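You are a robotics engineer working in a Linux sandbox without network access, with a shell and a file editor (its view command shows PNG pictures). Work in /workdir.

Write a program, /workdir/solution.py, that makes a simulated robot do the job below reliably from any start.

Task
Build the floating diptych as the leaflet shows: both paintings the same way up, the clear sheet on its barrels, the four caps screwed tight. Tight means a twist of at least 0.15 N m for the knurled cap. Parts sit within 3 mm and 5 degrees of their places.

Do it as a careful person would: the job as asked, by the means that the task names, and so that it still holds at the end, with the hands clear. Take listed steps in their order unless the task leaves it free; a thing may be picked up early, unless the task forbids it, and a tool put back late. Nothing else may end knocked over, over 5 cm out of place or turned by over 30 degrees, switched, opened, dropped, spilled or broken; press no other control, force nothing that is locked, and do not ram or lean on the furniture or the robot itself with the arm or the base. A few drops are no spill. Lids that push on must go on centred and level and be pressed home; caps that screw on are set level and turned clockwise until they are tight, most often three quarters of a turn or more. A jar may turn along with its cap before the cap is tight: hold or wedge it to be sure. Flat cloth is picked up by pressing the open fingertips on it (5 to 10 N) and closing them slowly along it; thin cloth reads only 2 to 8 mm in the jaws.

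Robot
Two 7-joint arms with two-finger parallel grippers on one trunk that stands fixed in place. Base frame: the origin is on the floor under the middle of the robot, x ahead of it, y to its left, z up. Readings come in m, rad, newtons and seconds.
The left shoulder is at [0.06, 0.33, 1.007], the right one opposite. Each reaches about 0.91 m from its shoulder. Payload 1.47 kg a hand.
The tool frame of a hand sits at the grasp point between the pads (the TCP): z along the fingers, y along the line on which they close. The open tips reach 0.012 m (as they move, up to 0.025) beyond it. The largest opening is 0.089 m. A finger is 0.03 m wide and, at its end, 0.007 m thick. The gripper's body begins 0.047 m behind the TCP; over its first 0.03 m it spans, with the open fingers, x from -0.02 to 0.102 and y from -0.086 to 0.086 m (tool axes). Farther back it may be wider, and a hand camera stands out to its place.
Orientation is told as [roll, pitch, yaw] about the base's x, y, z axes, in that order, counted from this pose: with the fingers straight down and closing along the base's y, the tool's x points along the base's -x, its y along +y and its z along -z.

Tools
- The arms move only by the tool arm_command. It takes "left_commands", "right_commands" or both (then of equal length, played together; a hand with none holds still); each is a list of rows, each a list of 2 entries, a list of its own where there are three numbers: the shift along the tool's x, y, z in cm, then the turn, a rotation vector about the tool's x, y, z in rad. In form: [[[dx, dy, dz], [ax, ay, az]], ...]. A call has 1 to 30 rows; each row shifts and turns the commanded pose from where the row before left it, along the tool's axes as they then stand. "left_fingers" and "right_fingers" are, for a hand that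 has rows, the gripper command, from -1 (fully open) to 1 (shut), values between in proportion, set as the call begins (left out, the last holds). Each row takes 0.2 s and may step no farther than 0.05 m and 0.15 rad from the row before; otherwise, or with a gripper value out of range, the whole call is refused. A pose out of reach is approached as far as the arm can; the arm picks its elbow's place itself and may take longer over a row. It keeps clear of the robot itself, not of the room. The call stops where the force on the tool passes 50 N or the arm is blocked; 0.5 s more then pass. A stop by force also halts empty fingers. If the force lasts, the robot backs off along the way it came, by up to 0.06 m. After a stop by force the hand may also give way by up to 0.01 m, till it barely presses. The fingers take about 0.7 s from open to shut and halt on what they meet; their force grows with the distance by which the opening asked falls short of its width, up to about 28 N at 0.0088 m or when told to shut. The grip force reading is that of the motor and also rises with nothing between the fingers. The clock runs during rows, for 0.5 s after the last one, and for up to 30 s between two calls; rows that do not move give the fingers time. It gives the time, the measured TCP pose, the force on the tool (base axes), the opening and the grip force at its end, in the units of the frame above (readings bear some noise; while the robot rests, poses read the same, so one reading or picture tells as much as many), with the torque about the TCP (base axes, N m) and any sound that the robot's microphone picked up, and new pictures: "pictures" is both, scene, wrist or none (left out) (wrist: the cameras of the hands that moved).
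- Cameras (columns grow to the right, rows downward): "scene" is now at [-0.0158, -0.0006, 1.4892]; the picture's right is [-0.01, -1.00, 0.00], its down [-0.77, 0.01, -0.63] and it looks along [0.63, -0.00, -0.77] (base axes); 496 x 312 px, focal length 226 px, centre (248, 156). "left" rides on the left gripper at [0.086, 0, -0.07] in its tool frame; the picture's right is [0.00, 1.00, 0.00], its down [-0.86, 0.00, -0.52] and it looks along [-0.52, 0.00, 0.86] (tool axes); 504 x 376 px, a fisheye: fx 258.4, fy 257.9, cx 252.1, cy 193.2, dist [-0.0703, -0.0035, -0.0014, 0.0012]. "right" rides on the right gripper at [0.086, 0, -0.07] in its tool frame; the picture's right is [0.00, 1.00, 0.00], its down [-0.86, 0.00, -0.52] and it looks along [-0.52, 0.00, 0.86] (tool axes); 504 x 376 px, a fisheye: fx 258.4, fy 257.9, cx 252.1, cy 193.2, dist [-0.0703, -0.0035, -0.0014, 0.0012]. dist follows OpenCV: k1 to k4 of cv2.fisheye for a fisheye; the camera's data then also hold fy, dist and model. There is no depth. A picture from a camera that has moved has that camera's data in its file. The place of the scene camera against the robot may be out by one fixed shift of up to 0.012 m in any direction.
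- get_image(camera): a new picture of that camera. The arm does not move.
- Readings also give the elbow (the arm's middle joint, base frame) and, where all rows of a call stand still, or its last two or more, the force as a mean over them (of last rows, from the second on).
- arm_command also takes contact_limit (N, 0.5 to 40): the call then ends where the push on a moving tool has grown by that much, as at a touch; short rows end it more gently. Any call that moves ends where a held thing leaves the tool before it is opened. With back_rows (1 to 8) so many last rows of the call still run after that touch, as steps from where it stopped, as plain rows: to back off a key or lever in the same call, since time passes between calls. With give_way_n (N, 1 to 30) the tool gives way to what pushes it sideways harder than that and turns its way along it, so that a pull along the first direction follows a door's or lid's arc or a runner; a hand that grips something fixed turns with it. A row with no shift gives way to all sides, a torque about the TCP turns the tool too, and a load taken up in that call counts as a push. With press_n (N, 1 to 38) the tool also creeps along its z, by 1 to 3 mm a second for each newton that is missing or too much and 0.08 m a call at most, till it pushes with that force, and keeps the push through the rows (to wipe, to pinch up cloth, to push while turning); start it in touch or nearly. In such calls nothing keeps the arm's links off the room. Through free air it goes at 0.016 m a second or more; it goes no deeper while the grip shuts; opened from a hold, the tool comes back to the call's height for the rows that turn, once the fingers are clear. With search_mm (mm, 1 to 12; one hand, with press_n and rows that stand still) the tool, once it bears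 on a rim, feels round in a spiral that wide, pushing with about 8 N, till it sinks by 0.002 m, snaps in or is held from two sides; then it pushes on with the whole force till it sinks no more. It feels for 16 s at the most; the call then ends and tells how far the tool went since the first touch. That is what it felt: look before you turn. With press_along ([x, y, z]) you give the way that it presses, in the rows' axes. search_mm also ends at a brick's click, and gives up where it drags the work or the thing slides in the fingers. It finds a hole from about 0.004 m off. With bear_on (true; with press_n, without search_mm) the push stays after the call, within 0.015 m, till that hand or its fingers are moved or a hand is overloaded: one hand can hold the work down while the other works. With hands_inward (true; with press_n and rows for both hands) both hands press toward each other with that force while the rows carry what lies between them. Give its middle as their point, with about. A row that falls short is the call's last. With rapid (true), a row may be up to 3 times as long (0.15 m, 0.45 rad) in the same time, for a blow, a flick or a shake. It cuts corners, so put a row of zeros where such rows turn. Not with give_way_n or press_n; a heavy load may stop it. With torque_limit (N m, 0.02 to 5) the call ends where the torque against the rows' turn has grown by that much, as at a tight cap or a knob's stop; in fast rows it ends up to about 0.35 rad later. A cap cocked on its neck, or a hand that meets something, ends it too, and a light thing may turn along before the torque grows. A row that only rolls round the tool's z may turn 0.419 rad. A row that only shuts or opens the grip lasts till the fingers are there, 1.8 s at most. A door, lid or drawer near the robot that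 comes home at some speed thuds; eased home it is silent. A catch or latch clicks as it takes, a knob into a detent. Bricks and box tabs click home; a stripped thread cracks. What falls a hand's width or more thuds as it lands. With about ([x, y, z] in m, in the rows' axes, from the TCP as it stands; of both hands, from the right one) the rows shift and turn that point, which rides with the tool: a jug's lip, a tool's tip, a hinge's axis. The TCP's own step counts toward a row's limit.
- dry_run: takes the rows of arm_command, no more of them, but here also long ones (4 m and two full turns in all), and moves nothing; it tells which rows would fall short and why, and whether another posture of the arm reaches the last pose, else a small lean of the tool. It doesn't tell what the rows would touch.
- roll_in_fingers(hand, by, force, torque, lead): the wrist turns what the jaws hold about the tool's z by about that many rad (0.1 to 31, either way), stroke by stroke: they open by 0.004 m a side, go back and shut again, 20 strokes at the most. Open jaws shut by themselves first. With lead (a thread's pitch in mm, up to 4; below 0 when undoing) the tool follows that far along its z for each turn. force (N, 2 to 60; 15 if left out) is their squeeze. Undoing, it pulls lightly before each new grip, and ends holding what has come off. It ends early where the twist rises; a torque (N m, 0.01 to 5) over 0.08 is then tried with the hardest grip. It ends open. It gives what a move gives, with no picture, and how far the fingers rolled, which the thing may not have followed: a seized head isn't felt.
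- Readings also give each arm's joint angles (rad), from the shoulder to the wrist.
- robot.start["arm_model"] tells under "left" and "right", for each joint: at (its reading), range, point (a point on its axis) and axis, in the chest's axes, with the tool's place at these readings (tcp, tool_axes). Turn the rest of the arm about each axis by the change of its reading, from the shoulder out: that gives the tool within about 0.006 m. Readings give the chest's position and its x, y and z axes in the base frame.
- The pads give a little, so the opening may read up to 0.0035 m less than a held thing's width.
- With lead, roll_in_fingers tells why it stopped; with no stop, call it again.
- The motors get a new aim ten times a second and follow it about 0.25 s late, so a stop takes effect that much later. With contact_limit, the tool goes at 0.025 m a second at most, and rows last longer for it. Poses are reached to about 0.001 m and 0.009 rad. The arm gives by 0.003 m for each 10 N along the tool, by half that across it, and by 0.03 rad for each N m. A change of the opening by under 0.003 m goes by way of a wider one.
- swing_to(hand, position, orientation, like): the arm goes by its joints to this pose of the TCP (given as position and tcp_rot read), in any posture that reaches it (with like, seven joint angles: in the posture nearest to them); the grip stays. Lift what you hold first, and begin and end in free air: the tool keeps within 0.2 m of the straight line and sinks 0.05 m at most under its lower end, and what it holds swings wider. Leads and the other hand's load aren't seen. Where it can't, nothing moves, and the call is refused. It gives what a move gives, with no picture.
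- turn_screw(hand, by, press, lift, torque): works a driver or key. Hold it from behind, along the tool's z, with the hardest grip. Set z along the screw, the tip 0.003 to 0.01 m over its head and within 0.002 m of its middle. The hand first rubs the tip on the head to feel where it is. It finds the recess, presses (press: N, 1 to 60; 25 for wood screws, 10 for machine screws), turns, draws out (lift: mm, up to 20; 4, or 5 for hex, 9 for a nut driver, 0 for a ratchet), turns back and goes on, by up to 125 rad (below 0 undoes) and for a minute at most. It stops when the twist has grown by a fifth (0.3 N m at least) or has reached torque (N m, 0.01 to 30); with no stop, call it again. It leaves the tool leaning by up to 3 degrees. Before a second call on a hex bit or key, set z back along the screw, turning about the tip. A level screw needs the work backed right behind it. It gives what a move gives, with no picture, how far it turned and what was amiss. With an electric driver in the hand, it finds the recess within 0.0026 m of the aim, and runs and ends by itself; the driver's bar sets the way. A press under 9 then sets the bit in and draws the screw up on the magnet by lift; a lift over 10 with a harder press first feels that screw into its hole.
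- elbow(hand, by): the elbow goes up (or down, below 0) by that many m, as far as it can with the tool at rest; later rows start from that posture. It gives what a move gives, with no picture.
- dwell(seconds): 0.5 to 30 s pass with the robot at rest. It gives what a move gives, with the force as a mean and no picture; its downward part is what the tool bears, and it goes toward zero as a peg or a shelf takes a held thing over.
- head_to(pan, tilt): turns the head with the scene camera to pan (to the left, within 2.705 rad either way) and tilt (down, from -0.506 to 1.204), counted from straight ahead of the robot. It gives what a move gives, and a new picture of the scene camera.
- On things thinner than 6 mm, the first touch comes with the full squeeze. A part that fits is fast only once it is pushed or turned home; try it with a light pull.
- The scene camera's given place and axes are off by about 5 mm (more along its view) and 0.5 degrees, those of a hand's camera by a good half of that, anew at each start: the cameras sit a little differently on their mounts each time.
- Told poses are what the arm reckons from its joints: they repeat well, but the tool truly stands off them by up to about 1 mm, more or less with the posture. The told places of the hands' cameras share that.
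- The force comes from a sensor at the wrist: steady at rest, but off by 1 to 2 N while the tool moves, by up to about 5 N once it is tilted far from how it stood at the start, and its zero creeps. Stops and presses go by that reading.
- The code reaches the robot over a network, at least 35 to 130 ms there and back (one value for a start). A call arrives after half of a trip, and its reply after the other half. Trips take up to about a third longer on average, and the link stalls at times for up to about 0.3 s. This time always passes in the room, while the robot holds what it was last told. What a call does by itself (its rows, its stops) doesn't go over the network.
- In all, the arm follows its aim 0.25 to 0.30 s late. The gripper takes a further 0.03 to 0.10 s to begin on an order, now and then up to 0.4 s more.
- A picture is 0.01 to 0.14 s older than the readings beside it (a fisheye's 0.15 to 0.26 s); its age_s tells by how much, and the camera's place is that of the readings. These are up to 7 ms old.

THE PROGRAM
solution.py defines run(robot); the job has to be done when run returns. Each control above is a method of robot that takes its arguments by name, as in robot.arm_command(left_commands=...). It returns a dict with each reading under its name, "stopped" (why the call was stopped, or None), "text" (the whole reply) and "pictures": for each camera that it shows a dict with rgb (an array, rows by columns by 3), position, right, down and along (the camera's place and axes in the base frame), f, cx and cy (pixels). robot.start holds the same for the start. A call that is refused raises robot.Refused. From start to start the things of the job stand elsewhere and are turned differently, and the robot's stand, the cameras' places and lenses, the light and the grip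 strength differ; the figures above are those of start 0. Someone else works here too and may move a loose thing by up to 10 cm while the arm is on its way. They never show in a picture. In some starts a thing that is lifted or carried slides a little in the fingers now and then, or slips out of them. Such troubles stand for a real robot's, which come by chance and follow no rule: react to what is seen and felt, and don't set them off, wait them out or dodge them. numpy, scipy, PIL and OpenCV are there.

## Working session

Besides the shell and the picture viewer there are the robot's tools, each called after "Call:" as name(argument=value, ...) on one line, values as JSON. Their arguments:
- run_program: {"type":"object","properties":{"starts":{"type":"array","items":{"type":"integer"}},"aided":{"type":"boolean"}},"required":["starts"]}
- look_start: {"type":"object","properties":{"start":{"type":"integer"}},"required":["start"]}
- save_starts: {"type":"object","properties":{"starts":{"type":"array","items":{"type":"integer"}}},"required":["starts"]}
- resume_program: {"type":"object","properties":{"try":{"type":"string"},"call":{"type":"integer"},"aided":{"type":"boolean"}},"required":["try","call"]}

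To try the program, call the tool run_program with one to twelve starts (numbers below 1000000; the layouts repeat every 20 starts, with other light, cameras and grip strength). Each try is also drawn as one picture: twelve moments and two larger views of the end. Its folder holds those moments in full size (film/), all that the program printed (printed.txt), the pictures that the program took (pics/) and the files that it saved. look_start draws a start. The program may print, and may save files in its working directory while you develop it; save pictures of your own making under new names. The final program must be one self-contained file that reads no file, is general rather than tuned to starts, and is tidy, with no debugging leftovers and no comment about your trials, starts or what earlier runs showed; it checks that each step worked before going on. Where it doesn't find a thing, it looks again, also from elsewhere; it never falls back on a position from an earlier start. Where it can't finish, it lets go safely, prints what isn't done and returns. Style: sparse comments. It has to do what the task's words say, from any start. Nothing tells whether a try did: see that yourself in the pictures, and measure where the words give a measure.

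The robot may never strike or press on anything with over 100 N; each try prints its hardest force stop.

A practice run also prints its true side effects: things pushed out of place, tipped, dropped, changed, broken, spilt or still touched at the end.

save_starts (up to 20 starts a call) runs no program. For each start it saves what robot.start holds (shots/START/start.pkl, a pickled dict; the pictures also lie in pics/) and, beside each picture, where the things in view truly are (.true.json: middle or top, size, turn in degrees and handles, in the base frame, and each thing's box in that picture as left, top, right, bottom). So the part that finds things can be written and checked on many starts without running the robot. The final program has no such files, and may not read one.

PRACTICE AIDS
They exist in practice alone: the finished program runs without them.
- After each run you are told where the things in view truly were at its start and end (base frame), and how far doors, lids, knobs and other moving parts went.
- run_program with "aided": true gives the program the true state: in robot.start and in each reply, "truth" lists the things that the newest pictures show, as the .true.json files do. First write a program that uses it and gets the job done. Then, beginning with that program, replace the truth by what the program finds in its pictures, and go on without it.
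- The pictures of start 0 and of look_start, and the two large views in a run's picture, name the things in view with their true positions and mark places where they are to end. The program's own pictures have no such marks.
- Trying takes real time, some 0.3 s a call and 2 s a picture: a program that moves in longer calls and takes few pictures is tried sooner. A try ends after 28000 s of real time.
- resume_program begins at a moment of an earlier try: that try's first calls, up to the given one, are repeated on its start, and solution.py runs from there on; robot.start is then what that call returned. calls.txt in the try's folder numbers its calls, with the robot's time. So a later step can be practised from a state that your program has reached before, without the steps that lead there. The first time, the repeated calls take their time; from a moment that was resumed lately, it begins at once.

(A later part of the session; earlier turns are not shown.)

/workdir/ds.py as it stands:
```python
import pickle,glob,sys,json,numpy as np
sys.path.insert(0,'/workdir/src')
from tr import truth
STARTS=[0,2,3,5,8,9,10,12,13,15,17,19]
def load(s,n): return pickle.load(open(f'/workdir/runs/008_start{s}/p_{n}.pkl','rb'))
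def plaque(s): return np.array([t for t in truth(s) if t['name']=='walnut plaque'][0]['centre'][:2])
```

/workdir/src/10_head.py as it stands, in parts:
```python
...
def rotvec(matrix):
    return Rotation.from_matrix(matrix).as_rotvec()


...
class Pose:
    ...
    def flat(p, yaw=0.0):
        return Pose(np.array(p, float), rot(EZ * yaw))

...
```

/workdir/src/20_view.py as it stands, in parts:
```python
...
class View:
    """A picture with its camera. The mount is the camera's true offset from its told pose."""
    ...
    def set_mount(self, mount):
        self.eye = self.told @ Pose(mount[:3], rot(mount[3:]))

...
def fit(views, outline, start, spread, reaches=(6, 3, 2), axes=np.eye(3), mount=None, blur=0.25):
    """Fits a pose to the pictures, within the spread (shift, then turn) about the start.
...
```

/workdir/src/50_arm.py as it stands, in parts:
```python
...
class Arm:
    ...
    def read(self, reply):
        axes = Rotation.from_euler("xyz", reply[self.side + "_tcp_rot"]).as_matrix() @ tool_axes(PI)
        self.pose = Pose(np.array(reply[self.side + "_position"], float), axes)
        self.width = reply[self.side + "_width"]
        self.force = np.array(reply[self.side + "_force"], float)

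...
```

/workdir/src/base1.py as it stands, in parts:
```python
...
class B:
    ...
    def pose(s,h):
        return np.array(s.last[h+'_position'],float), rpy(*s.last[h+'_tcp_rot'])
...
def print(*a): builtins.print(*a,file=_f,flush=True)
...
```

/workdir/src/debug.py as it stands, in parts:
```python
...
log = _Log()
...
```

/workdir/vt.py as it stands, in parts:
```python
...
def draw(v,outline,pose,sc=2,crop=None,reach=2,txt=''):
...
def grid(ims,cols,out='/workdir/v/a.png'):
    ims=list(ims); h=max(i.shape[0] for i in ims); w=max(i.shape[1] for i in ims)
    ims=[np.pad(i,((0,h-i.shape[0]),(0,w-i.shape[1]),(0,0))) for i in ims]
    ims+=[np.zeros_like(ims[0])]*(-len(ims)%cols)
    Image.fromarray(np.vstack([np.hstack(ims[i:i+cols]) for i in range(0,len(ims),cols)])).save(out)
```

View /workdir/runs/009_start36/film.png

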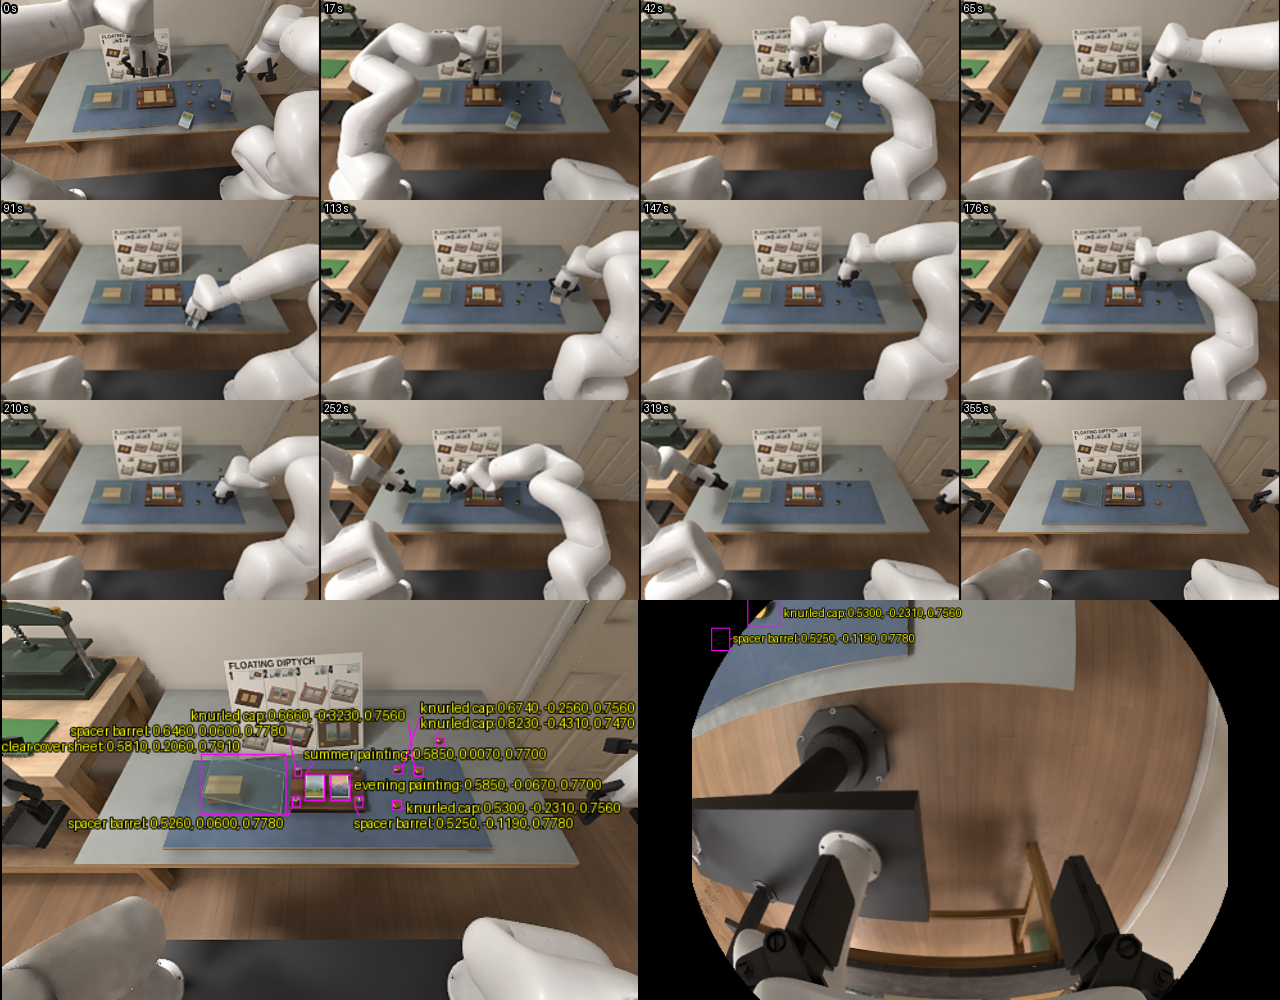

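```bash
cd /workdir && cut -c1-330 runs/009_start36/log.txt | awk '$1>=136' | grep -v " read " | head -90
```

```text
136    pic 42 right
136 plaque [-0.3176 0.3685 0.0002] -0.0044 1 65 [0.0724 0.0660]
136 seated? barrel [-0.5353 0.1933 0.0001] [0.0000 0.0000 0.0000] 0.88 21
136 == laying the sheet
137    move ((r [0.2966 -0.5312 1.0225] [-3.3 -1.2 -4.6] 13 [0.1000 -0.1000 0.1000] 0.0265))  231.8 
138    move ((l [0.6120 0.2697 0.9138] [-0.3 -0.5 1.3] 6 [0.1000 -0.4000 0.1000] 0.0889))  234.8 
139    pic 43 left
139 sheet [0.5750 0.2707 0.7972] 0.001 1 127
140    move ((l [0.5743 0.4212 0.8670] [-0.5 -0.3 1.3] 6 [-0.7000 -0.2000 0.3000] 0.0335))  237.3 
141    move ((r [0.5731 0.1208 0.8534] [-2.0 1.0 -1.6] 6 [-0.1000 -0.1000 -0.1000] 0.0335))  241.8 
142    move ((l [0.5742 0.4174 0.8439] [-0.6471 -0.5327 0.3755] 6 [-0.2000 -0.2000 0.4000] 0.0335) (r [0.5738 0.1236 0.8428] [-1.3 0.2 -0.7] 6 [0.1000 0.0000 -0.2000] 0.0335))  243 
143    pic 44 left
144    pic 45 right
144 see_sheet [0.6 1.7 -0.2] [2.4 -0.3 2.2] 0.61 173 (([-0.1517 0.0016 -0.0004] 1) ([1.0906 0.1276 -0.0002] 0.49))
145    move ((l [0.5750 0.4092 0.8342] [-0.2 0.1 1.5] 3 [0.0000 0.4000 0.2000] 0.0335) (r [0.5741 0.1365 0.8316] [-1.9 0.8 -1.1] 5 [0.1000 0.0000 0.0000] 0.0335))  244.1 
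146    move ((l [0.5744 0.3873 0.8122] [-0.8394 -0.5460 0.7366] 3 [-0.4000 -0.4000 0.6000] 0.0335) (r [0.5740 0.1580 0.8107] [-1.9 1.1 -0.8] 5 [-0.3000 -0.6000 -0.1000] 0.0335)) {'contact_limit': 5} 246 
147    move ((l [0.5746 0.3886 0.8118] [-0.6394 0.7540 0.3366] 4 [-0.2 2.3 -1.3] 0.0125) (r [0.5743 0.1568 0.8107] [-1.6 -0.1 -0.8] 4 [-0.2 -2.7 0.0] 0.016))  247.6 
147 MISHAP laying the sheet the fingers missed the sheet
148    move ((l [0.5742 0.3886 0.8419] [-1.0394 0.7540 -0.3163] 5 [0.3 1.6 -2.1] 0.0125) (r [0.5745 0.1568 0.8399] [-1.4 -0.1 -2.3] 4 [-0.1 -2.4 -0.3] 0.016))  248.5 
149    move ((l [0.5760 0.3886 0.8431] [0.1207 1.0705 0.8837] 3 [-0.5 2.1 -1.5] 0.0125) (r [0.5769 0.1567 0.8408] [-0.7 0.1 -1.4] 7 [-0.5 -2.5 0.6] 0.016))  249.5 
150    move ((l [0.5754 0.3887 0.8101] [-0.5 1.2 17.9] 3 [-1.0000 1.2000 -0.6000] 0.0121) (r [0.5756 0.1572 0.8095] [-2.0 0.6 17.3] 7 [-0.1000 -1.1000 0.4000] 0.0156)) {'contact_limit': 3} 251.9 stopped in row 9 (right hand): the force on the tool changed by as much as was asked; the 
151    move ((l [0.5758 0.3872 0.8107] [-0.0793 -0.3295 0.6000] 3 [-0.4000 -0.5000 0.4000] 0.023) (r [0.5758 0.1580 0.8095] [-1.8 1.4 0.0] 1 [-0.3000 -0.3000 0.0000] 0.023))  253.6 
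152    move ((l [0.5751 0.4194 0.8429] [-0.5438 0.0516 0.9802] 2 [-0.5000 -0.4000 0.1000] 0.023) (r [0.5760 0.1258 0.8400] [-1.8 1.0 -1.3] 2 [-0.4000 -0.2000 0.3000] 0.023))  254.8 
153    move ((l [0.5751 0.4191 0.8522] [-0.5438 -0.2484 0.6671] 3 [0.0000 -0.4000 0.4000] 0.023))  255.6 
154    move ((r [0.5758 0.1258 0.8510] [-2.0 1.0 -0.5] 2 [0.1000 -0.2000 0.0000] 0.023))  256.5 
154 == laying the sheet
155    move ((r [0.2995 -0.5295 1.0274] [-0.4000 0.5000 0.3000] 4 [0.3000 -0.1000 0.0000] 0.023))  260.9 
156    move ((l [0.6129 0.2726 0.9131] [-0.1918 0.0994 1.0971] 7 [0.1000 -0.2000 0.0000] 0.0889))  263.4 
157    pic 46 left
157 sheet [0.5760 0.2714 0.7975] 0.007 1 126
158    move ((l [0.5743 0.4218 0.8667] [-0.7070 -0.3754 1.0250] 5 [-0.4000 -0.5000 0.6000] 0.0335))  265.9 
159    move ((r [0.5746 0.1220 0.8546] [-2.4 1.4 -0.4] 3 [0.1000 0.0000 0.0000] 0.0331))  270.4 
160    move ((l [0.5745 0.4185 0.8442] [-0.5307 -0.1399 0.4314] 6 [-0.3000 -0.5000 0.2000] 0.0335) (r [0.5749 0.1251 0.8431] [-2.1 1.0 -0.7] 3 [-0.2000 -0.3000 0.2000] 0.0331))  271.6 
161    pic 47 left
162    pic 48 right
162 see_sheet [0.8 1.8 -0.4] [0.7 2.3 3.6] 0.6 171 (([-0.1155 0.0051 -0.0006] 0.99) ([1.2641 0.3089 -0.0001] 0.46))
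163    move ((l [0.5753 0.4101 0.8337] [-0.1300 0.2644 0.9556] 4 [-0.4000 -0.4000 0.2000] 0.0335) (r [0.5763 0.1373 0.8320] [-1.9 0.8 -0.7] 5 [-0.2000 0.0000 -0.3000] 0.0331))  272.9 
164    move ((l [0.5749 0.3887 0.8121] [-0.7487 0.0764 0.5688] 4 [-0.5000 -0.2000 0.5000] 0.0335) (r [0.5760 0.1591 0.8106] [-2.0 1.4 -0.9] 6 [-0.1000 -0.2000 -0.5000] 0.0331)) {'contact_limit': 5} 274.7 
165    move ((l [0.5749 0.3897 0.8118] [-0.7487 1.0764 0.2688] 3 [-0.4 2.1 -1.3] 0.0125) (r [0.5762 0.1576 0.8109] [-1.8 -0.1 -0.6] 7 [0.0 -2.7 0.0] 0.016))  276.4 
165 MISHAP laying the sheet the fingers missed the sheet
166    move ((l [0.5745 0.3895 0.8422] [-1.1487 0.8764 -0.0518] 0 [-0.2 2.3 -1.7] 0.0125) (r [0.5760 0.1578 0.8396] [-2.0 0.1 -2.7] 7 [-0.2 -2.7 0.1] 0.016))  277.2 
167    move ((l [0.5760 0.3895 0.8428] [-0.4 1.4 0.5] 5 [-0.6 1.7 -1.5] 0.0125) (r [0.5775 0.1571 0.8412] [-0.3 -0.2 1.6] 5 [-0.4 -2.5 -0.3] 0.016))  278.1 
168    move ((l [0.5761 0.3888 0.8103] [-0.3 0.7 18.0] 7 [-0.4000 0.9000 0.1000] 0.0121) (r [0.5779 0.1572 0.8091] [0.1 -0.1 19.5] 6 [-0.4 -1.5 0.4] 0.0156)) {'contact_limit': 3} 280.6 stopped in row 9 (right hand): the force on the tool changed by as much as was asked; the 
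169    move ((l [0.5759 0.3882 0.8102] [-0.4942 0.0593 -0.1000] 6 [0.0000 -0.3000 0.2000] 0.023) (r [0.5781 0.1582 0.8093] [0.2683 0.8787 0.2000] 5 [-0.3000 0.1000 -0.1000] 0.023))  282.2 
170    move ((l [0.5750 0.4199 0.8413] [-0.9165 -0.0569 -0.8198] 6 [-0.9000 -0.3000 0.4000] 0.023) (r [0.5774 0.1262 0.8409] [-1.1750 0.8044 0.0952] 4 [0.3000 0.0000 -0.2000] 0.023))  283.5 
171    move ((l [0.5750 0.4200 0.8515] [-0.9165 0.0431 -0.0329] 4 [-0.5000 -0.4000 0.0000] 0.023))  284.3 
172    move ((r [0.5786 0.1262 0.8515] [0.0250 0.8044 -0.0613] 5 [-0.1000 -0.3000 0.0000] 0.023))  285.1 
172 == laying the sheet
173    move ((r [0.2980 -0.5274 1.0295] [-1.9 2.6 2.4] 6 [0.0000 0.3000 0.2000] 0.023))  289.6 
174    move ((l [0.6138 0.2741 0.9128] [-0.5366 0.5443 0.7293] 4 [0.2000 -0.4000 -0.1000] 0.0889))  292.1 
175    pic 49 left
175 sheet [0.5776 0.2714 0.7975] 0.015 0.99 126
176    move ((l [0.5746 0.4226 0.8656] [-0.7505 0.3718 -0.0750] 7 [-0.2000 -0.5000 0.4000] 0.0335))  294.5 
177    move ((r [0.5822 0.1195 0.8569] [2.3 -1.1 1.9] 8 [0.4000 -0.3000 0.0000] 0.0331))  299 
178    move ((l [0.5746 0.4189 0.8437] [-0.8041 0.2069 -0.0554] 2 [-0.3000 -0.5000 0.0000] 0.0335) (r [0.5796 0.1244 0.8438] [-0.2739 0.2336 0.0446] 6 [0.3000 -0.3000 -0.1000] 0.0331))  300.2 
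179    pic 50 left
180    pic 51 right
180 see_sheet [1.3 2.4 -0.3] [1.2 1.2 2.8] 0.65 185 (([-0.1953 -0.0145 -0.0007] 1) ([0.6866 0.3823 -0.0000] 0.49))
181    move ((l [0.5761 0.4102 0.8333] [-0.3630 -0.3106 0.4805] 2 [-0.4000 -0.5000 0.2000] 0.0335) (r [0.5818 0.1368 0.8336] [0.4129 -0.4075 0.7805] 5 [0.4000 -0.3000 0.1000] 0.0331))  301.3 
182    move ((l [0.5757 0.3890 0.8115] [-1.1451 -0.3008 -0.1063] 2 [-0.5000 -0.5000 0.2000] 0.0335) (r [0.5811 0.1588 0.8117] [0.0950 0.3828 0.0937] 5 [0.6000 0.2000 0.2000] 0.0331)) {'contact_limit': 5} 303.2 
183    move ((l [0.5756 0.3901 0.8114] [-1.2451 0.7992 -0.2063] 1 [-0.5 2.1 -1.3] 0.0125) (r [0.5812 0.1575 0.8115] [0.1950 -0.9172 -0.1063] 9 [0.4 -3.0 -0.2] 0.0148))  305.1 
183 MISHAP laying the sheet the fingers missed the sheet
184    move ((l [0.5759 0.3901 0.8420] [-0.9451 0.7992 -0.3022] 3 [-1.1 2.2 -0.9] 0.0125) (r [0.5814 0.1574 0.8417] [0.3950 -1.0172 -0.6022] 9 [0.1 -3.3 -0.4] 0.0148))  305.9 
185    move ((l [0.5771 0.3903 0.8425] [-0.9693 0.9297 0.1978] 6 [-0.9 2.2 -0.8] 0.0125) (r [0.5816 0.1575 0.8425] [0.7691 -0.9658 0.1978] 7 [0.8 -3.1 0.0] 0.0148))  306.8 
186    move ((l [0.5775 0.3899 0.8101] [-0.6 0.5 17.8] 4 [-0.8 1.7 -0.4] 0.0125) (r [0.5813 0.1573 0.8094] [0.5 -1.2 17.1] 12 [0.4 -2.1 -0.3] 0.0148)) {'contact_limit': 3} 309.4 stopped in row 9 (left hand): the force on the tool changed by as much as was asked; the c
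187    move ((l [0.5774 0.3888 0.8101] [-0.6693 -0.5703 0.0000] 4 [-0.3000 -0.3000 0.5000] 0.023) (r [0.5805 0.1588 0.8096] [-0.3309 0.3342 0.2000] 7 [0.2000 0.0000 -0.2000] 0.023))  311 
188    move ((l [0.5765 0.4206 0.8422] [-1.1888 -0.5878 0.2802] 4 [-0.2000 -0.6000 0.2000] 0.023) (r [0.5811 0.1268 0.8411] [-0.1114 0.1517 -0.1198] 6 [0.1000 -0.3000 -0.4000] 0.023))  312.6 
189    move ((l [0.5764 0.4208 0.8509] [-1.2888 -0.3878 -0.6329] 4 [-0.6000 -0.6000 -0.1000] 0.023))  313.4 
190    move ((r [0.5808 0.1270 0.8519] [-0.4114 0.3517 0.3671] 4 [-0.2000 -0.6000 -0.3000] 0.023))  314.3 
190 == laying the sheet
191    move ((r [0.3023 -0.5311 1.0252] [2.4 -1.1 -1.9] 3 [0.3000 -0.1000 0.0000] 0.023))  318.7 
192    move ((l [0.6161 0.2743 0.9123] [-0.3190 -0.2346 0.1542] 5 [-0.1000 -0.3000 -0.1000] 0.0889))  321.2 
193    pic 52 left
193 sheet [0.5789 0.2729 0.7976] 0.013 1 125
194    move ((l [0.5759 0.4234 0.8654] [-1.0527 -0.2547 -0.2750] 4 [-0.4000 -0.6000 0.1000] 0.0331))  323.7 
195    move ((r [0.5791 0.1227 0.8561] [-1.7 0.7 1.1] 5 [-0.3000 -0.5000 -0.3000] 0.0331))  328.2 
196    move ((l [0.5764 0.4197 0.8439] [-0.5973 -0.4194 0.0684] 4 [-0.6000 -0.4000 0.4000] 0.0331) (r [0.5786 0.1266 0.8444] [-2.1 1.0 0.6] 5 [-0.2000 -0.1000 0.0000] 0.0331))  329.5 
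197    pic 53 left
198    pic 54 right
198 see_sheet [0.4 1.6 -0.6] [-1.5 4.9 2.7] 0.59 168 (([-0.1188 -0.0022 -0.0005] 0.99) ([1.1522 0.4469 0.0001] 0.47))
199    move ((l [0.5762 0.4106 0.8321] [-0.9435 -0.5424 -0.4936] 5 [-0.2000 -0.6000 0.5000] 0.0331) (r [0.5798 0.1384 0.8340] [-1.5 0.6 1.4] 2 [-0.2000 -0.5000 -0.4000] 0.0331))  330.8 
200    move ((l [0.5767 0.3891 0.8112] [-0.7683 -0.8317 -0.1804] 6 [-0.1000 -0.8000 0.3000] 0.0331) (r [0.5798 0.1601 0.8118] [-1.2043 1.0623 0.4196] 2 [-0.2000 -0.4000 -0.6000] 0.0331)) {'contact_limit': 5} 332.6 
201    move ((l [0.5766 0.3903 0.8112] [-0.8683 0.3683 -0.1804] 4 [-0.3 1.9 0.4] 0.0129) (r [0.5797 0.1588 0.8113] [-1.3 -0.2 -0.1] 3 [0.1 -2.9 -0.3] 0.0152))  334.3 
202    move ((l [0.5770 0.3903 0.8411] [-0.4683 0.3683 -0.2804] 1 [-0.2 2.0 -0.7] 0.0129) (r [0.5798 0.1585 0.8424] [-1.2043 -0.5377 1.0196] 4 [0.1 -3.2 -0.7] 0.0148))  335.6 
203    move ((l [0.5842 0.0857 0.8415] [-1.6 0.1 0.1] 8 [0.0 3.0 -1.1] 0.0125) (r [0.5844 -0.1470 0.8429] [-0.7 -1.7 1.5] 5 [0.0 -3.9 -0.3] 0.0144))  338.8 
204    move ((l [0.5844 0.0859 0.8259] [-1.4 0.3 0.8] 8 [0.3 2.7 -0.8] 0.0125) (r [0.5848 -0.1467 0.8266] [-0.3 -1.4 1.5] 5 [-0.4 -4.1 -0.2] 0.0144)) {'contact_limit': 4} 340.5 
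205    pic 55 left
206    pic 56 right
206 see_sheet [0.0810 0.2296 0.0245] [2.3 -2.8 9.3] 0.44 109 (([-0.6038 0.2984 0.0012] 0.79) ([1.3 -0.1 -0.0] 0.5))
206 MISHAP laying the sheet the sheet is not where it was expected
```

```bash
cd /workdir && cut -c1-260 runs/009_start38/log.txt | awk '$1>=15' | grep -v " read \|   move\|   pic" | head -70
```

```text
15 calibrate left [0.5346 0.1207 0.7659] [1.7 -1.0 -4.9] 0.92 [3.5 0.6 -4.8 6.5 -8.3 2.9]
15 == finding the sheet
17 sheet [0.5261 0.4204 0.7986] -0.004 0.99 123
17 == calibrating the right camera
30 calibrate right [0.5346 0.1214 0.7631] [-0.4 -1.4 -3.2] 0.87 [1.7 0.1 6.0 3.5 -3.5 16.6]
30 == setting the summer painting
41 board [0.5050 0.1219 0.7451] -0.001 0.82 leaflet [0.6984 0.1319 0.7361] 0.012 0.78 [0.0017 0.0006 0.0000]
41 survey ((summer [0.3800 0.0401 0.7526] 0.36) (evening [0.5956 -0.0967 0.7526] 0.22) (barrel [0.4375 -0.2298 0.7561] 0.45) (barrel [0.6674 -0.3003 0.7561] 0.43) (barrel [0.6476 -0.1684 0.7561] 0.43) (barrel [0.5840 -0.2008 0.7561] 0.42) (cap [0.4500 -0.3030 
41 plan summer [0.3800 0.0401 0.7526] right 0.28 True lean/twist ([-0.0000 0.0000 0.0000] 2.42)
45 examine summer ((0.44 0 0.4 49) (0.41 0.06 0.41 50)) 0.27 [0.3793 0.0413 0.7526] -2.96
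45 plan summer [0.3984 -0.0102 0.7526] right 0.3 True lean/twist ([-0.0000 0.0000 0.0000] 2.558)
47 examine summer ((1.03 0 1 123) (1 0 1 123)) 0.78 [0.3984 -0.0095 0.7526] -2.97
52 grip rest [-0.3157 -0.0407 0.0028] 0.73 61
55 grip air [0.9995 -0.2441 0.0022] 0.73 62
55 grip SLID [0.3014 -0.4198 0.8633] [-0.0027 0.0062 -0.0056] 0.98 83
55 plaque [-1.3 0.4 0.0] 0 0.66 73 [0.0658 0.0882]
58 insert 3.6 [-0.0 0.4 3.6]
59    search [-0.1 2.5 -0.1] [-3.0 0.3 5.1] 128.7 (the right tool went since the first touch: [-0.0005, 0.0033, -0.0001])
59 searched 3.5 [-0.6 3.6 3.5]
60 MISHAP setting the summer painting the summer won't go in
60 aside summer [0.4747 -0.0881 0.7526] False ([-0.0000 -0.0022 0.0000] 0.9999)
65 == setting the summer painting
65 plan summer [0.4732 -0.0869 0.7526] right 0.17 True lean/twist ([0.0000 -0.0000 0.0000] 0.9767)
67 examine summer ((1.04 0 1 123) (1 0 1 123)) 0.81 [0.4740 -0.0861 0.7526] 1.51
72 grip rest [0.5659 -0.4815 0.0030] 0.85 72
75 grip air [0.0743 0.1321 0.0028] 0.88 75
75 plaque [-0.6 3.3 0.0] -0.013 0.89 99 [0.0610 0.0969]
77 grip air [-0.2529 -0.1015 0.0023] 0.91 77
77 plaque [0.1166 -0.1243 0.0026] -0.0114 0.86 96 [0.0625 0.0851]
80 insert 3.3 [-0.1 -0.0 3.3]
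81    search [-2.3 4.8 -0.8] [-4.8 -0.6 5.5] 175 (the right tool went since the first touch: [-0.0023, 0.0038, 0.0001])
81 searched 2.5 [-2.5 4.2 2.5]
82 MISHAP setting the summer painting the summer won't go in
82 aside summer [0.4747 -0.0881 0.7526] False ([0.0072 -0.0004 0.0000] 1.003)
87 == setting the summer painting
87 plan summer [0.4744 -0.0876 0.7526] right 0.15 True lean/twist ([0.0000 -0.0000 0.0000] 0.9934)
89 examine summer ((1.05 0 1 123) (1 0 1 123)) 0.75 [0.4749 -0.0874 0.7526] 1.52
94 grip rest [0.4534 -0.1480 0.0030] 0.8 68
97 grip air [0.4675 -0.0969 0.0028] 0.75 64
97 plaque [-2.4 3.4 0.0] -0.0205 0.84 93 [0.0700 0.1090]
99 grip air [-0.2870 -0.0817 0.0024] 0.84 71
99 plaque [0.3574 -0.0707 0.0025] -0.0188 0.84 93 [0.0672 0.0890]
102 insert 3.9 [0.1 0.8 3.9]
103    search [-6.4 6.5 -1.2] [-3.8 -1.2 5.5] 212.1 (the right tool went since the first touch: [-0.0062, 0.0051, -0.0009])
103 searched 2.7 [-6.3 6.0 2.7]
104 MISHAP setting the summer painting the summer won't go in
104 aside summer [0.4747 -0.0881 0.7526] False ([0.0072 0.0006 -0.0000] 1.003)
109 == setting the summer painting
109 plan summer [0.4747 -0.0872 0.7526] right 0.17 True lean/twist ([0.0000 -0.0000 0.0000] 0.9945)
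111 examine summer ((1.06 0 1 123) (1 0.01 1 123)) 0.8 [0.4748 -0.0864 0.7526] 1.52
115 grip rest [1.5 -0.3 0.0] 0.79 67
118 grip air [0.2643 -0.1701 0.0026] 0.91 78
118 plaque [-6.4 5.0 0.0] -0.0194 0.74 81 [0.0813 0.0880]
120 grip air [-0.1115 0.3232 0.0001] 1 86
120 plaque [0.6279 -0.3027 0.0022] -0.0221 0.92 103 [0.0619 0.0834]
123 insert 4 [-0.0 0.5 4.0]
124    search [0.0 3.3 -1.4] [0.0 1.4 4.0] 256.6 (the right tool went since the first touch: [0.0008, 0.0015, -0.0009])
124 searched 2.6 [0.6 2.7 2.6]
125 MISHAP setting the summer painting the summer won't go in
125 aside summer [0.4747 -0.0881 0.7526] False ([0.0046 0.0017 -0.0000] 0.9999)
130 == setting the summer painting
130 plan summer [0.4767 -0.0870 0.7526] right 0.16 True lean/twist ([0.0000 -0.0000 0.0000] 0.9977)
132 examine summer ((1.04 0 1 123) (1 0 1 123)) 0.79 [0.4769 -0.0864 0.7526] 1.52
137 grip rest [0.6687 -0.5524 0.0029] 0.78 66
140 grip air [0.1790 0.3788 0.0026] 0.87 74
140 plaque [1.1 1.6 0.0] -0.0359 0.94 105 [0.0610 0.0810]
143 insert 2.6 [-0.7 0.4 2.6]
144    search [4.3 -2.1 -0.3] [2.2 1.4 3.9] 302.3 (the right tool went since the first touch: [0.0043, -0.0041, 0.0003])
144 searched 2.3 [3.6 -3.5 2.3]
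145 MISHAP setting the summer painting the summer won't go in
```

```bash
cd /workdir && cat > rp.py <<'EOF'
import vt,pickle
from vt import *
def _l(*a):
    print(*[np.round(x,4) if isinstance(x,np.ndarray) else x for x in a])
vt.log=_l
def pic(run,n,mount=None):
    p,l,side,m,state,(tp,tR,w)=pickle.load(open(f'/workdir/runs/{run}/p_{n}.pkl','rb'))
    v=View(p,m if mount is None else mount,Pose(tp,tR),w); v.reply=l; v.side=side; v.state={k:Pose(*x) for k,x in state.items()}; v.m=m; v.pic=p
    return v
EOF
python -c "
from rp import *
r='009_start36'
v=pic(r,44); print(v.reply['text'][:900]); print({k:x for k,x in v.pic.items() if k!='rgb'})
for n in range(1,57):
    v=pic(r,n)
    if v.side+'_position' in v.reply: print(n,(np.array(v.reply[v.side+'_position'])-v.tool.p)*1000,end='; ')
S=Pose.flat([0.575,0.27,0.796])
ims=[draw(pic(r,n),sheet_outline,S,sc=1.5) for n in (44,45)]+[draw(pic(r,n),sheet_outline,Pose.flat([0.585,-0.03,0.811]),sc=1.5) for n in (55,56)]
grid(ims,2)
"
```

```text
taken
{'position': array([0.66, 0.47, 0.89]), 'right': array([-0.  , -0.7 ,  0.71]), 'down': array([-0.86,  0.37,  0.36]), 'along': array([-0.52, -0.61, -0.6 ]), 'f': 258.4, 'cx': 252.1, 'cy': 193.2, 'fy': 257.9, 'dist': array([-0.07, -0.  , -0.  ,  0.  ]), 'model': 'fisheye', 'age_s': 0.195}
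```

View /workdir/v/a.png

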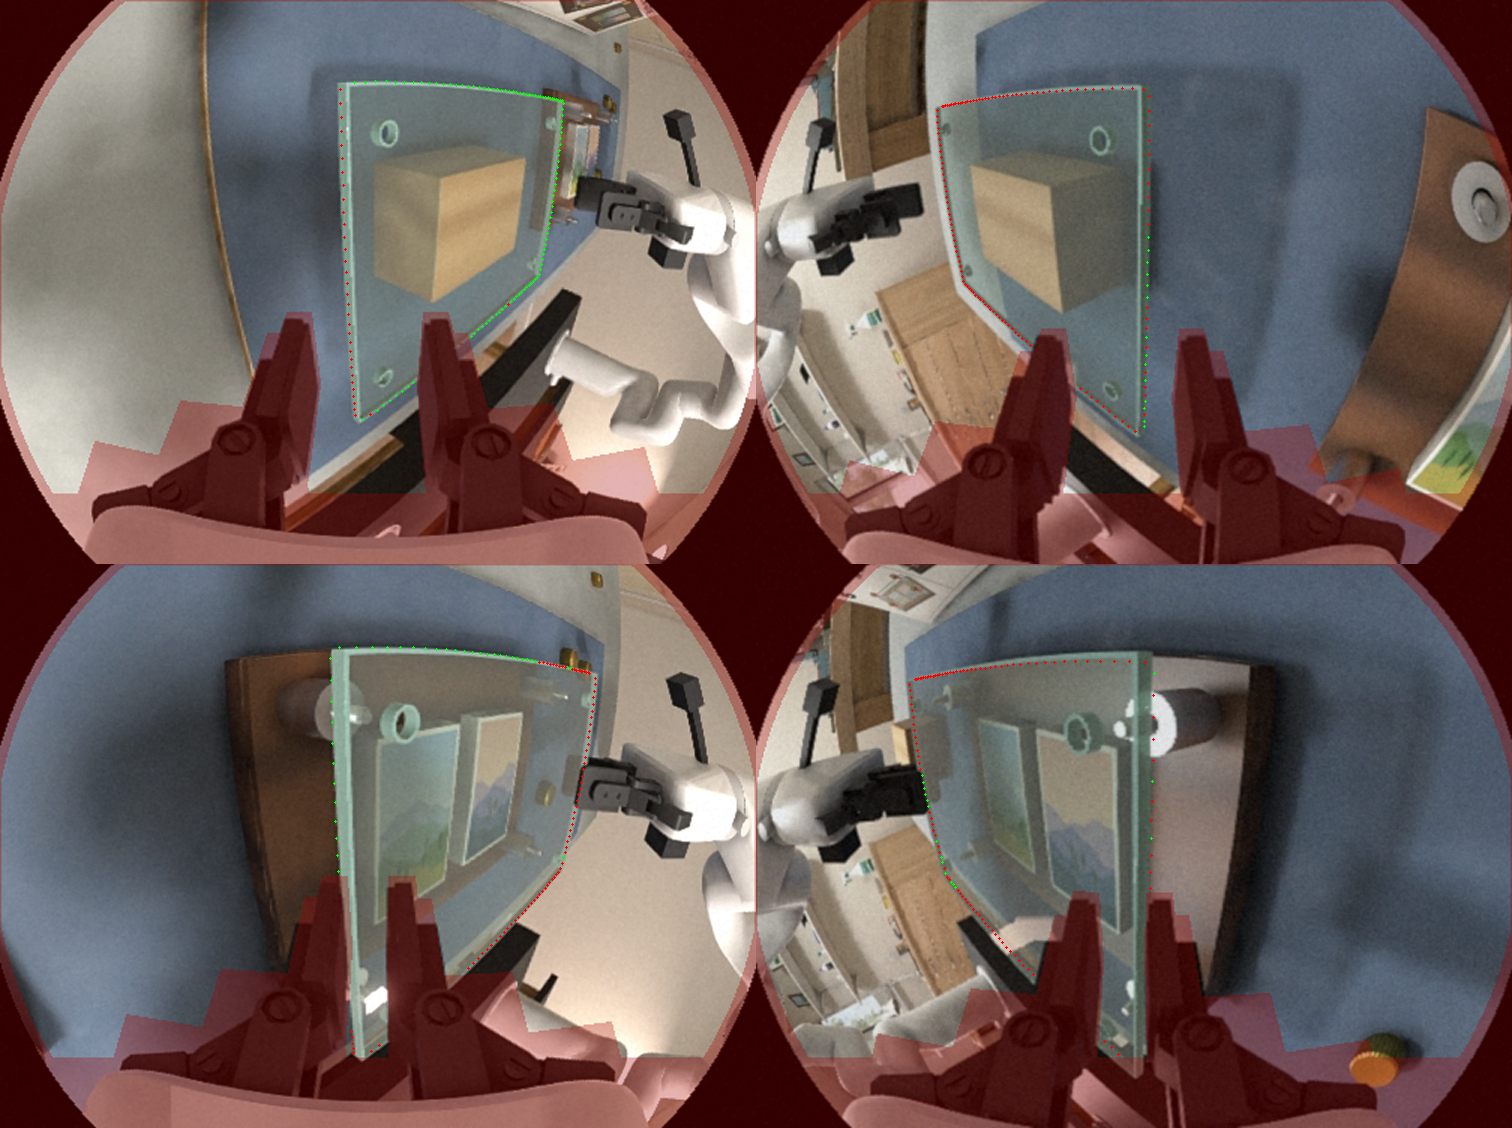

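```bash
cd /workdir && cat > t9.py <<'EOF'
from rp import *
import re
T={'009_start36':(0.585,-0.03,(0.575,0.27)),'009_start38':(0.535,0.12,(0.525,0.42)),'009_start27':(0.435,0.12,(0.425,0.42))}
for r,(x,y,sh) in T.items():
    ms={}
    for side,ns in (('left',range(1,7)),('right',range(8,14))):
        for zs in (0.02,1e-4):
            vs=[pic(r,n,np.zeros(6)) for n in ns]
            f=fit(vs,plaque_outline,Pose.flat([x,y,0.767]),[0.01,0.01,zs,0.002,0.002,0.05],(12,8,4,2,2),mount=np.zeros(6),blur=1e-3)
            print(r,side,zs,(f.pose.p-[x,y,.767])*1e3,rotvec(f.pose.R)*1e3,round(f.share,2),f.mount*1e3, f.error[:3]*1e3)
        ms[side]=f.mount
        print('     single',[ (np.round((g.pose.p-f.pose.p)*1e3,1).tolist(),round(g.share,2)) for g in (fit([v],plaque_outline,f.pose,[.003,.003,.003,1e-5,1e-5,.02],(3,2),blur=1e-3) for v in vs)])
    L=open(f'runs/{r}/log.txt').read().split('\n')
    for i,l in enumerate(L):
        if ' see_sheet' in l:
            ns=[int(L[i-k].split()[2]) for k in (2,1)]
            vs=[pic(r,n) for n in ns]
            for v in vs: v.set_mount(ms[v.side])
            for vv in ([vs[0]],[vs[1]],vs):
                g=fit(vv,sheet_outline,Pose.flat([*sh,0.796]),[0.004, 0.004, 0.002, 0.001, 0.001, 0.03], (10, 6, 3, 2))
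                print('   sheet',(g.pose.p-[*sh,0.796])*1e3,round(g.pose.yaw,3),round(g.share,2),g.count)
            break
EOF
python t9.py; cut -c1-300 runs/009_start27/log.txt | grep -v " read \|   move\|   pic" | head -90
```

```text
009_start36 left 0.02 [-1.63  0.23 -1.88] [-1.01 -2.25  0.3 ] 0.89 [ 3.62  5.02  3.11 -3.73 -0.15 -1.94] [0.04 0.05 0.15]
009_start36 left 0.0001 [-1.72  0.3  -0.26] [-1.02 -2.79  0.55] 0.87 [ 3.38  5.57  1.7  -4.55  0.73 -1.82] [0.04 0.05 0.09]
     single [([0.4, 0.0, 0.2], 0.89), ([0.0, 0.1, 0.0], 0.98), ([-0.2, 2.1, -0.4], 0.96), ([-0.4, 0.2, -0.7], 0.98), ([0.5, -0.9, 0.6], 0.87), ([0.0, -0.1, 0.0], 0.97)]
009_start36 right 0.02 [-0.66 -0.45  1.13] [ 1.89 -3.26 -3.19] 0.85 [ 4.19 -0.18  5.56  1.07 -2.01  1.96] [0.05 0.05 0.15]
009_start36 right 0.0001 [-0.49 -0.49  0.19] [ 2.56 -1.37 -3.28] 0.85 [ 4.01 -0.27  6.52  2.16 -1.47  2.38] [0.05 0.05 0.08]
     single [([-0.5, -0.1, -0.6], 0.78), ([-0.0, -0.1, 0.2], 0.99), ([-0.7, 0.4, -0.3], 0.8), ([0.2, -0.1, 0.1], 0.98), ([-1.7, -0.8, -1.5], 0.81), ([0.1, -0.0, -0.1], 0.97)]
   sheet [0.35 2.95 1.61] 0.001 1.0 140
   sheet [ 1.55 -2.84  2.68] -0.004 0.57 80
   sheet [0.37 2.53 1.31] 0.002 0.7 199
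009_start38 left 0.02 [-0.36  0.71 -1.1 ] [ 1.68 -0.96 -4.95] 0.92 [ 3.54  0.62 -4.83  6.44 -8.3   2.94] [0.04 0.05 0.15]
009_start38 left 0.0001 [-0.45  0.74 -0.21] [ 1.99 -1.   -5.82] 0.91 [ 3.66  0.57 -5.55  4.76 -8.72  4.16] [0.04 0.05 0.08]
     single [([0.2, 0.0, -0.1], 0.95), ([0.1, -0.1, -0.5], 0.99), ([-0.4, 1.5, -0.2], 0.84), ([-0.3, 0.1, -0.2], 0.99), ([0.0, -0.4, 0.1], 0.96), ([-0.0, -0.1, 0.2], 0.99)]
009_start38 right 0.02 [-0.42  1.37 -3.9 ] [-0.42 -1.4  -3.11] 0.87 [ 1.66  0.05  6.01  3.51 -3.44 16.58] [0.05 0.06 0.22]
009_start38 right 0.0001 [-0.6   1.16 -0.06] [ 0.56 -2.6  -1.71] 0.78 [ 2.07  1.66  2.95  2.26 -4.36 13.83] [0.05 0.05 0.1 ]
     single [([0.2, 0.2, 0.3], 0.98), ([-0.3, -0.2, -0.3], 0.99), ([-0.2, 0.6, -0.7], 0.95), ([-1.2, 1.5, -0.6], 0.99), ([0.2, -0.3, 0.5], 0.98), ([0.9, -0.2, -0.4], 0.96)]
009_start27 left 0.02 [-0.19  0.42  0.94] [-0.5  -6.93  1.81] 0.77 [-1.69 -3.37 -5.06  0.39  8.42  1.35] [0.05 0.06 0.16]
009_start27 left 0.0001 [ 0.16  0.37 -0.06] [ 0.13 -3.48 -1.77] 0.85 [ 0.84 -3.33 -3.95  1.79 -0.9   4.72] [0.05 0.05 0.08]
     single [([0.2, 0.5, 0.2], 0.86), ([0.0, 0.1, 0.1], 0.98), ([-0.3, 2.3, -0.5], 0.91), ([-0.1, -0.1, 0.1], 1.0), ([0.5, -0.7, 0.6], 0.82), ([0.2, -0.1, -0.3], 0.98)]
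009_start27 right 0.02 [-0.04 -0.63  0.01] [ 0.4   3.07 -7.57] 0.95 [ 0.04  0.83  0.54  2.59 -6.16  8.59] [0.04 0.05 0.15]
009_start27 right 0.0001 [-0.04 -0.63  0.  ] [ 0.41  3.05 -7.57] 0.95 [ 0.04  0.83  0.55  2.59 -6.17  8.59] [0.04 0.05 0.08]
     single [([-0.8, 0.3, -0.6], 0.98), ([-0.1, -0.2, 0.1], 0.99), ([-0.0, 0.5, -0.2], 0.99), ([0.1, -0.1, -0.1], 0.99), ([0.1, -0.2, 0.3], 0.99), ([0.5, -0.1, -0.3], 0.99)]
   sheet [1.02 2.88 2.09] -0.0 1.0 142
   sheet [1.57 0.65 2.4 ] -0.008 0.61 86
   sheet [0.69 1.95 1.34] -0.002 0.79 224
3 overview 0.8282 (0.7171) (0.6791) ((0.38 [0.4262 0.4226 0.7960]) (0.23 [0.5262 0.2026 0.7960]) (0.2 [0.4222 -0.0014 0.7960]))
3 == calibrating the left camera
15 calibrate left [0.4348 0.1204 0.7680] [-0.5 -7.0 2.0] 0.77 [-1.8 -3.4 -5.1 0.4 8.6 1.2]
15 == finding the sheet
17 sheet [0.4273 0.4210 0.8008] 0.004 0.89 113
17 == calibrating the right camera
30 calibrate right [0.4350 0.1194 0.7670] [0.4 3.1 -7.6] 0.95 [0.0 0.8 0.5 2.6 -6.2 8.6]
30 == setting the summer painting
41 board [0.4062 0.1205 0.7490] -0.006 0.85 leaflet [0.6218 0.1841 0.7400] 0.062 0.87 [-0.0025 -0.0048 0.0000]
41 survey ((summer [0.4024 -0.0826 0.7565] 0.27) (evening [0.6073 -0.1300 0.7530] 0.18) (barrel [0.5191 -0.2890 0.7600] 0.47) (barrel [0.4466 -0.2793 0.7600] 0.47) (barrel [0.3029 0.1034 0.7600] 0.46) (barrel [0.2434 -0.1347 0.7600] 0.41) (cap [0.4078 -0.2116 0.7560] 0.19) (cap [0.5684 -0.2780 0.756
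41 plan summer [0.4024 -0.0826 0.7565] right 0.18 True lean/twist ([-0.0000 -0.0000 0.0000] 1.148)
44 examine summer ((1.05 0 1 123) (1 0.01 1 123)) 0.81 [0.4019 -0.0817 0.7565] 1.77
49 grip rest [1.8 -0.1 0.0] 0.65 56
49 grip SLID [0.7752 -0.1229 1.2583] [0.0032 0.0023 -0.0010] 0.96 82
52 grip air [-0.0818 0.0798 -0.0017] 0.94 81
52 plaque [-0.7010 -0.4842 0.0025] -0.0069 0.95 104 [0.0666 0.0851]
55 insert 1.5 [0.6 0.3 1.5]
58 plaque [-0.0009 0.2683 0.0026] -0.0084 0.87 112 [0.0590 0.0854]
58 seated? summer [0.8171 -0.0580 0.4674] [-0.2916 -0.1973 0.2711] 1 123
58 == setting the evening painting
58 plan evening [0.6073 -0.1300 0.7530] right 0.82 True lean/twist ([-0.0367 0.1454 0.0000] -0.09736)
60 examine evening ((1 0.09 1 123) (0.62 0.22 0.62 84) (1 0.09 1 123) (1 0.09 1 123)) 0.63 [0.6100 -0.1284 0.7532] -2.81
65 grip rest [0.6433 0.3222 0.0025] 0.89 75
68 grip air [-0.6682 -0.3397 0.0011] 0.86 72
68 plaque [0.3778 0.3944 0.0027] -0.0068 0.98 110 [0.0584 0.0813]
70 insert 0.7 [-0.3223 0.1780 0.7263]
73 plaque [0.4024 0.2652 0.0037] -0.0058 0.92 119 [0.0540 0.0867]
73 seated? evening [-0.8928 -0.0697 0.9813] [0.1302 0.6497 -0.1639] 1 123
73 == setting a barrel
73 plan barrel [0.2434 -0.1347 0.7600] right 0.01 True lean/twist ([-0.0000 0.0000 0.0000] -0.2935)
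75 examine barrel ((1 0 0.95 38)) 0.77 [0.2436 -0.1356 0.7600] 0
80 grip rest [1.8 -0.1 0.0] 0.87 26
83 grip air [-0.2373 0.1046 0.0001] 0.76 22
83 plaque [-0.3278 -0.2219 0.0007] -0.006 0.9 84 [0.0796 0.0934]
86 insert 31.5 [-0.4 -0.8 31.5]
87    search [-6.2 5.2 -32.1] [-4.4 -4.5 6.5] 157.8 (the right tool went since the first touch: [-0.0053, 0.0052, -0.0001])
87 searched -0.6 [-5.6 5.0 -0.6]
90 plaque [-2.6 2.7 0.0] 0.0214 0.94 82 [0.0739 0.0861]
90 seated? barrel [0.1372 0.5236 0.0000] [-0.0000 -0.0000 0.0000] 0.96 23
90 == setting a barrel
90 plan barrel [0.4466 -0.2793 0.7600] right 0.01 True lean/twist ([0.0000 0.0000 -0.0000] 0.1314)
92 examine barrel ((1.04 0 1 40)) 0.9 [0.4473 -0.2801 0.7600] -0
97 grip rest [1.7 -0.2 0.0] 1 30
100 grip air [-0.5995 0.2380 0.0002] 0.97 29
100 plaque [1.4 0.9 0.0] 0.0207 1 123 [0.0560 0.1038]
103 insert 32 [0.2 -0.4 32.0]
104    search [-3.2 2.2 -32.3] [-0.4 -0.3 3.9] 199 (the right tool went since the first touch: [-0.0031, 0.002, -0.0006])
104 searched -0.3 [-3.1 1.8 -0.3]
107 plaque [-1.9 1.9 -0.0] 0.0153 0.99 116 [0.0529 0.1263]
107 seated? barrel [-0.2472 0.3728 0.0000] [-0.0000 0.0000 0.0000] 0.88 21
107 == setting a barrel
107 plan barrel [0.3029 0.1034 0.7600] right 0.01 True lean/twist ([0.0000 0.0000 -0.0000] 0.2488)
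109 examine barrel ((1.03 0 1 40)) 0.91 [0.3032 0.1032 0.7600] 0
113 grip rest [-0.2583 -0.0911 0.0003] 1 30
116 grip air [0.2314 -0.2126 0.0003] 1 30
116 plaque [-0.7 -1.6 0.0] 0.0146 1 92 [0.0955 0.0699]
119 insert 32.9 [0.5 -0.1 32.9]
120    search [-3.4 -1.5 -33.0] [-0.7000 0.0000 0.9000] 223.4 (the right tool went since the first touch: [-0.0036, -0.0004, -0.033] stopped in row 2 (right hand): it sank and bears again, or is held from two sides; the commanded pose is now the measured one)
120 searched -0.1 [-3.1 -0.3 -0.1]
123 plaque [-0.4640 -0.1075 0.0012] 0.019 1 99 [0.0875 0.0688]
123 seated? barrel [-1.5 0.7 0.0] [-0.0000 0.0000 0.0000] 0.96 23
123 == setting a barrel
123 plan barrel [0.5191 -0.2890 0.7600] right 0 True lean/twist ([0.0000 0.0000 -0.0000] -0.08917)
125 examine barrel ((1.04 0 1 40)) 0.91 [0.5191 -0.2881 0.7600] 0
130 grip rest [0.7584 -0.1464 0.0003] 1 30
133 grip air [0.5037 0.3387 0.0003] 0.97 29
133 plaque [1.1637 0.5956 0.0001] 0.0182 1 76 [0.0607 0.0802]
136 insert 31.8 [-0.1 -0.3 31.8]
137    search [-1.4 -1.2 -32.0] [-0.4 0.0 1.8] 249.3 (the right tool went since the first touch: [-0.0018, -0.0017, -0.0316] stopped in row 2 (right hand): it sank and bears again, or is held from two sides; the commanded pose is now the measured one)
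137 searched -0.2 [-1.9 -1.9 -0.2]
140 plaque [-0.4561 0.2606 0.0000] 0.0184 1 66 [0.0600 0.0808]
140 seated? barrel [-1.4 -1.0 0.0] [-0.0000 0.0000 0.0000] 1 24
140 == laying the sheet
141 MISHAP laying the sheet the hand fell short
141 == laying the sheet
143 sheet [0.4271 0.4211 0.8007] 0.005 0.87 110
148 see_sheet [-1.6 3.5 -3.3] [21.8 13.6 -8.9] 0.46 129 (([0.4286 0.3974 0.0005] 0.66) ([0.4068 -0.6065 0.0003] 0.53))
148 MISHAP laying the sheet the sheet is not where it was expected
150 == laying the sheet
153 sheet [0.4271 0.4217 0.8012] 0.004 0.84 108
158 see_sheet [-1.5 1.7 -4.3] [7.1 13.6 -3.3] 0.46 130 (([-0.1701 -0.1120 0.0005] 0.94) ([0.5309 -0.3275 0.0003] 0.59))
158 MISHAP laying the sheet the sheet is not where it was expected
160 == laying the sheet
163 sheet [0.4271 0.4212 0.8005] 0.003 0.85 111
168 see_sheet [-1.4 2.1 -3.7] [8.5 11.9 -7.4] 0.44 125 (([0.1220 -0.1239 0.0007] 0.87) ([0.1770 -0.3506 0.0004] 0.61))
168 MISHAP laying the sheet the sheet is not where it was expected
172 end cpu 10
```

```bash
cd /workdir && cat > t10.py <<'EOF'
from rp import *
r='009_start27'; x,y=0.435,0.12
P=Pose.flat([x,y,0.767])
vs=[pic(r,n,np.zeros(6)) for n in range(1,7)]
f=fit([vs[i] for i in (0,1,3,5)],plaque_outline,P,[1e-4,1e-4,1e-4,1e-4,1e-4,1e-4],(12,8,4,2,2),mount=np.zeros(6),blur=1e-3)
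print(f.mount*1e3,f.share)
for v in vs: v.set_mount(f.mount)
grid([draw(vs[i],plaque_outline,P,sc=3)[:820,150:1350] for i in (2,0)],1)
EOF
python t10.py
```

```text
[ 0.09 -2.69 -4.05  4.32  2.29  3.06] 0.9442508710801394
```

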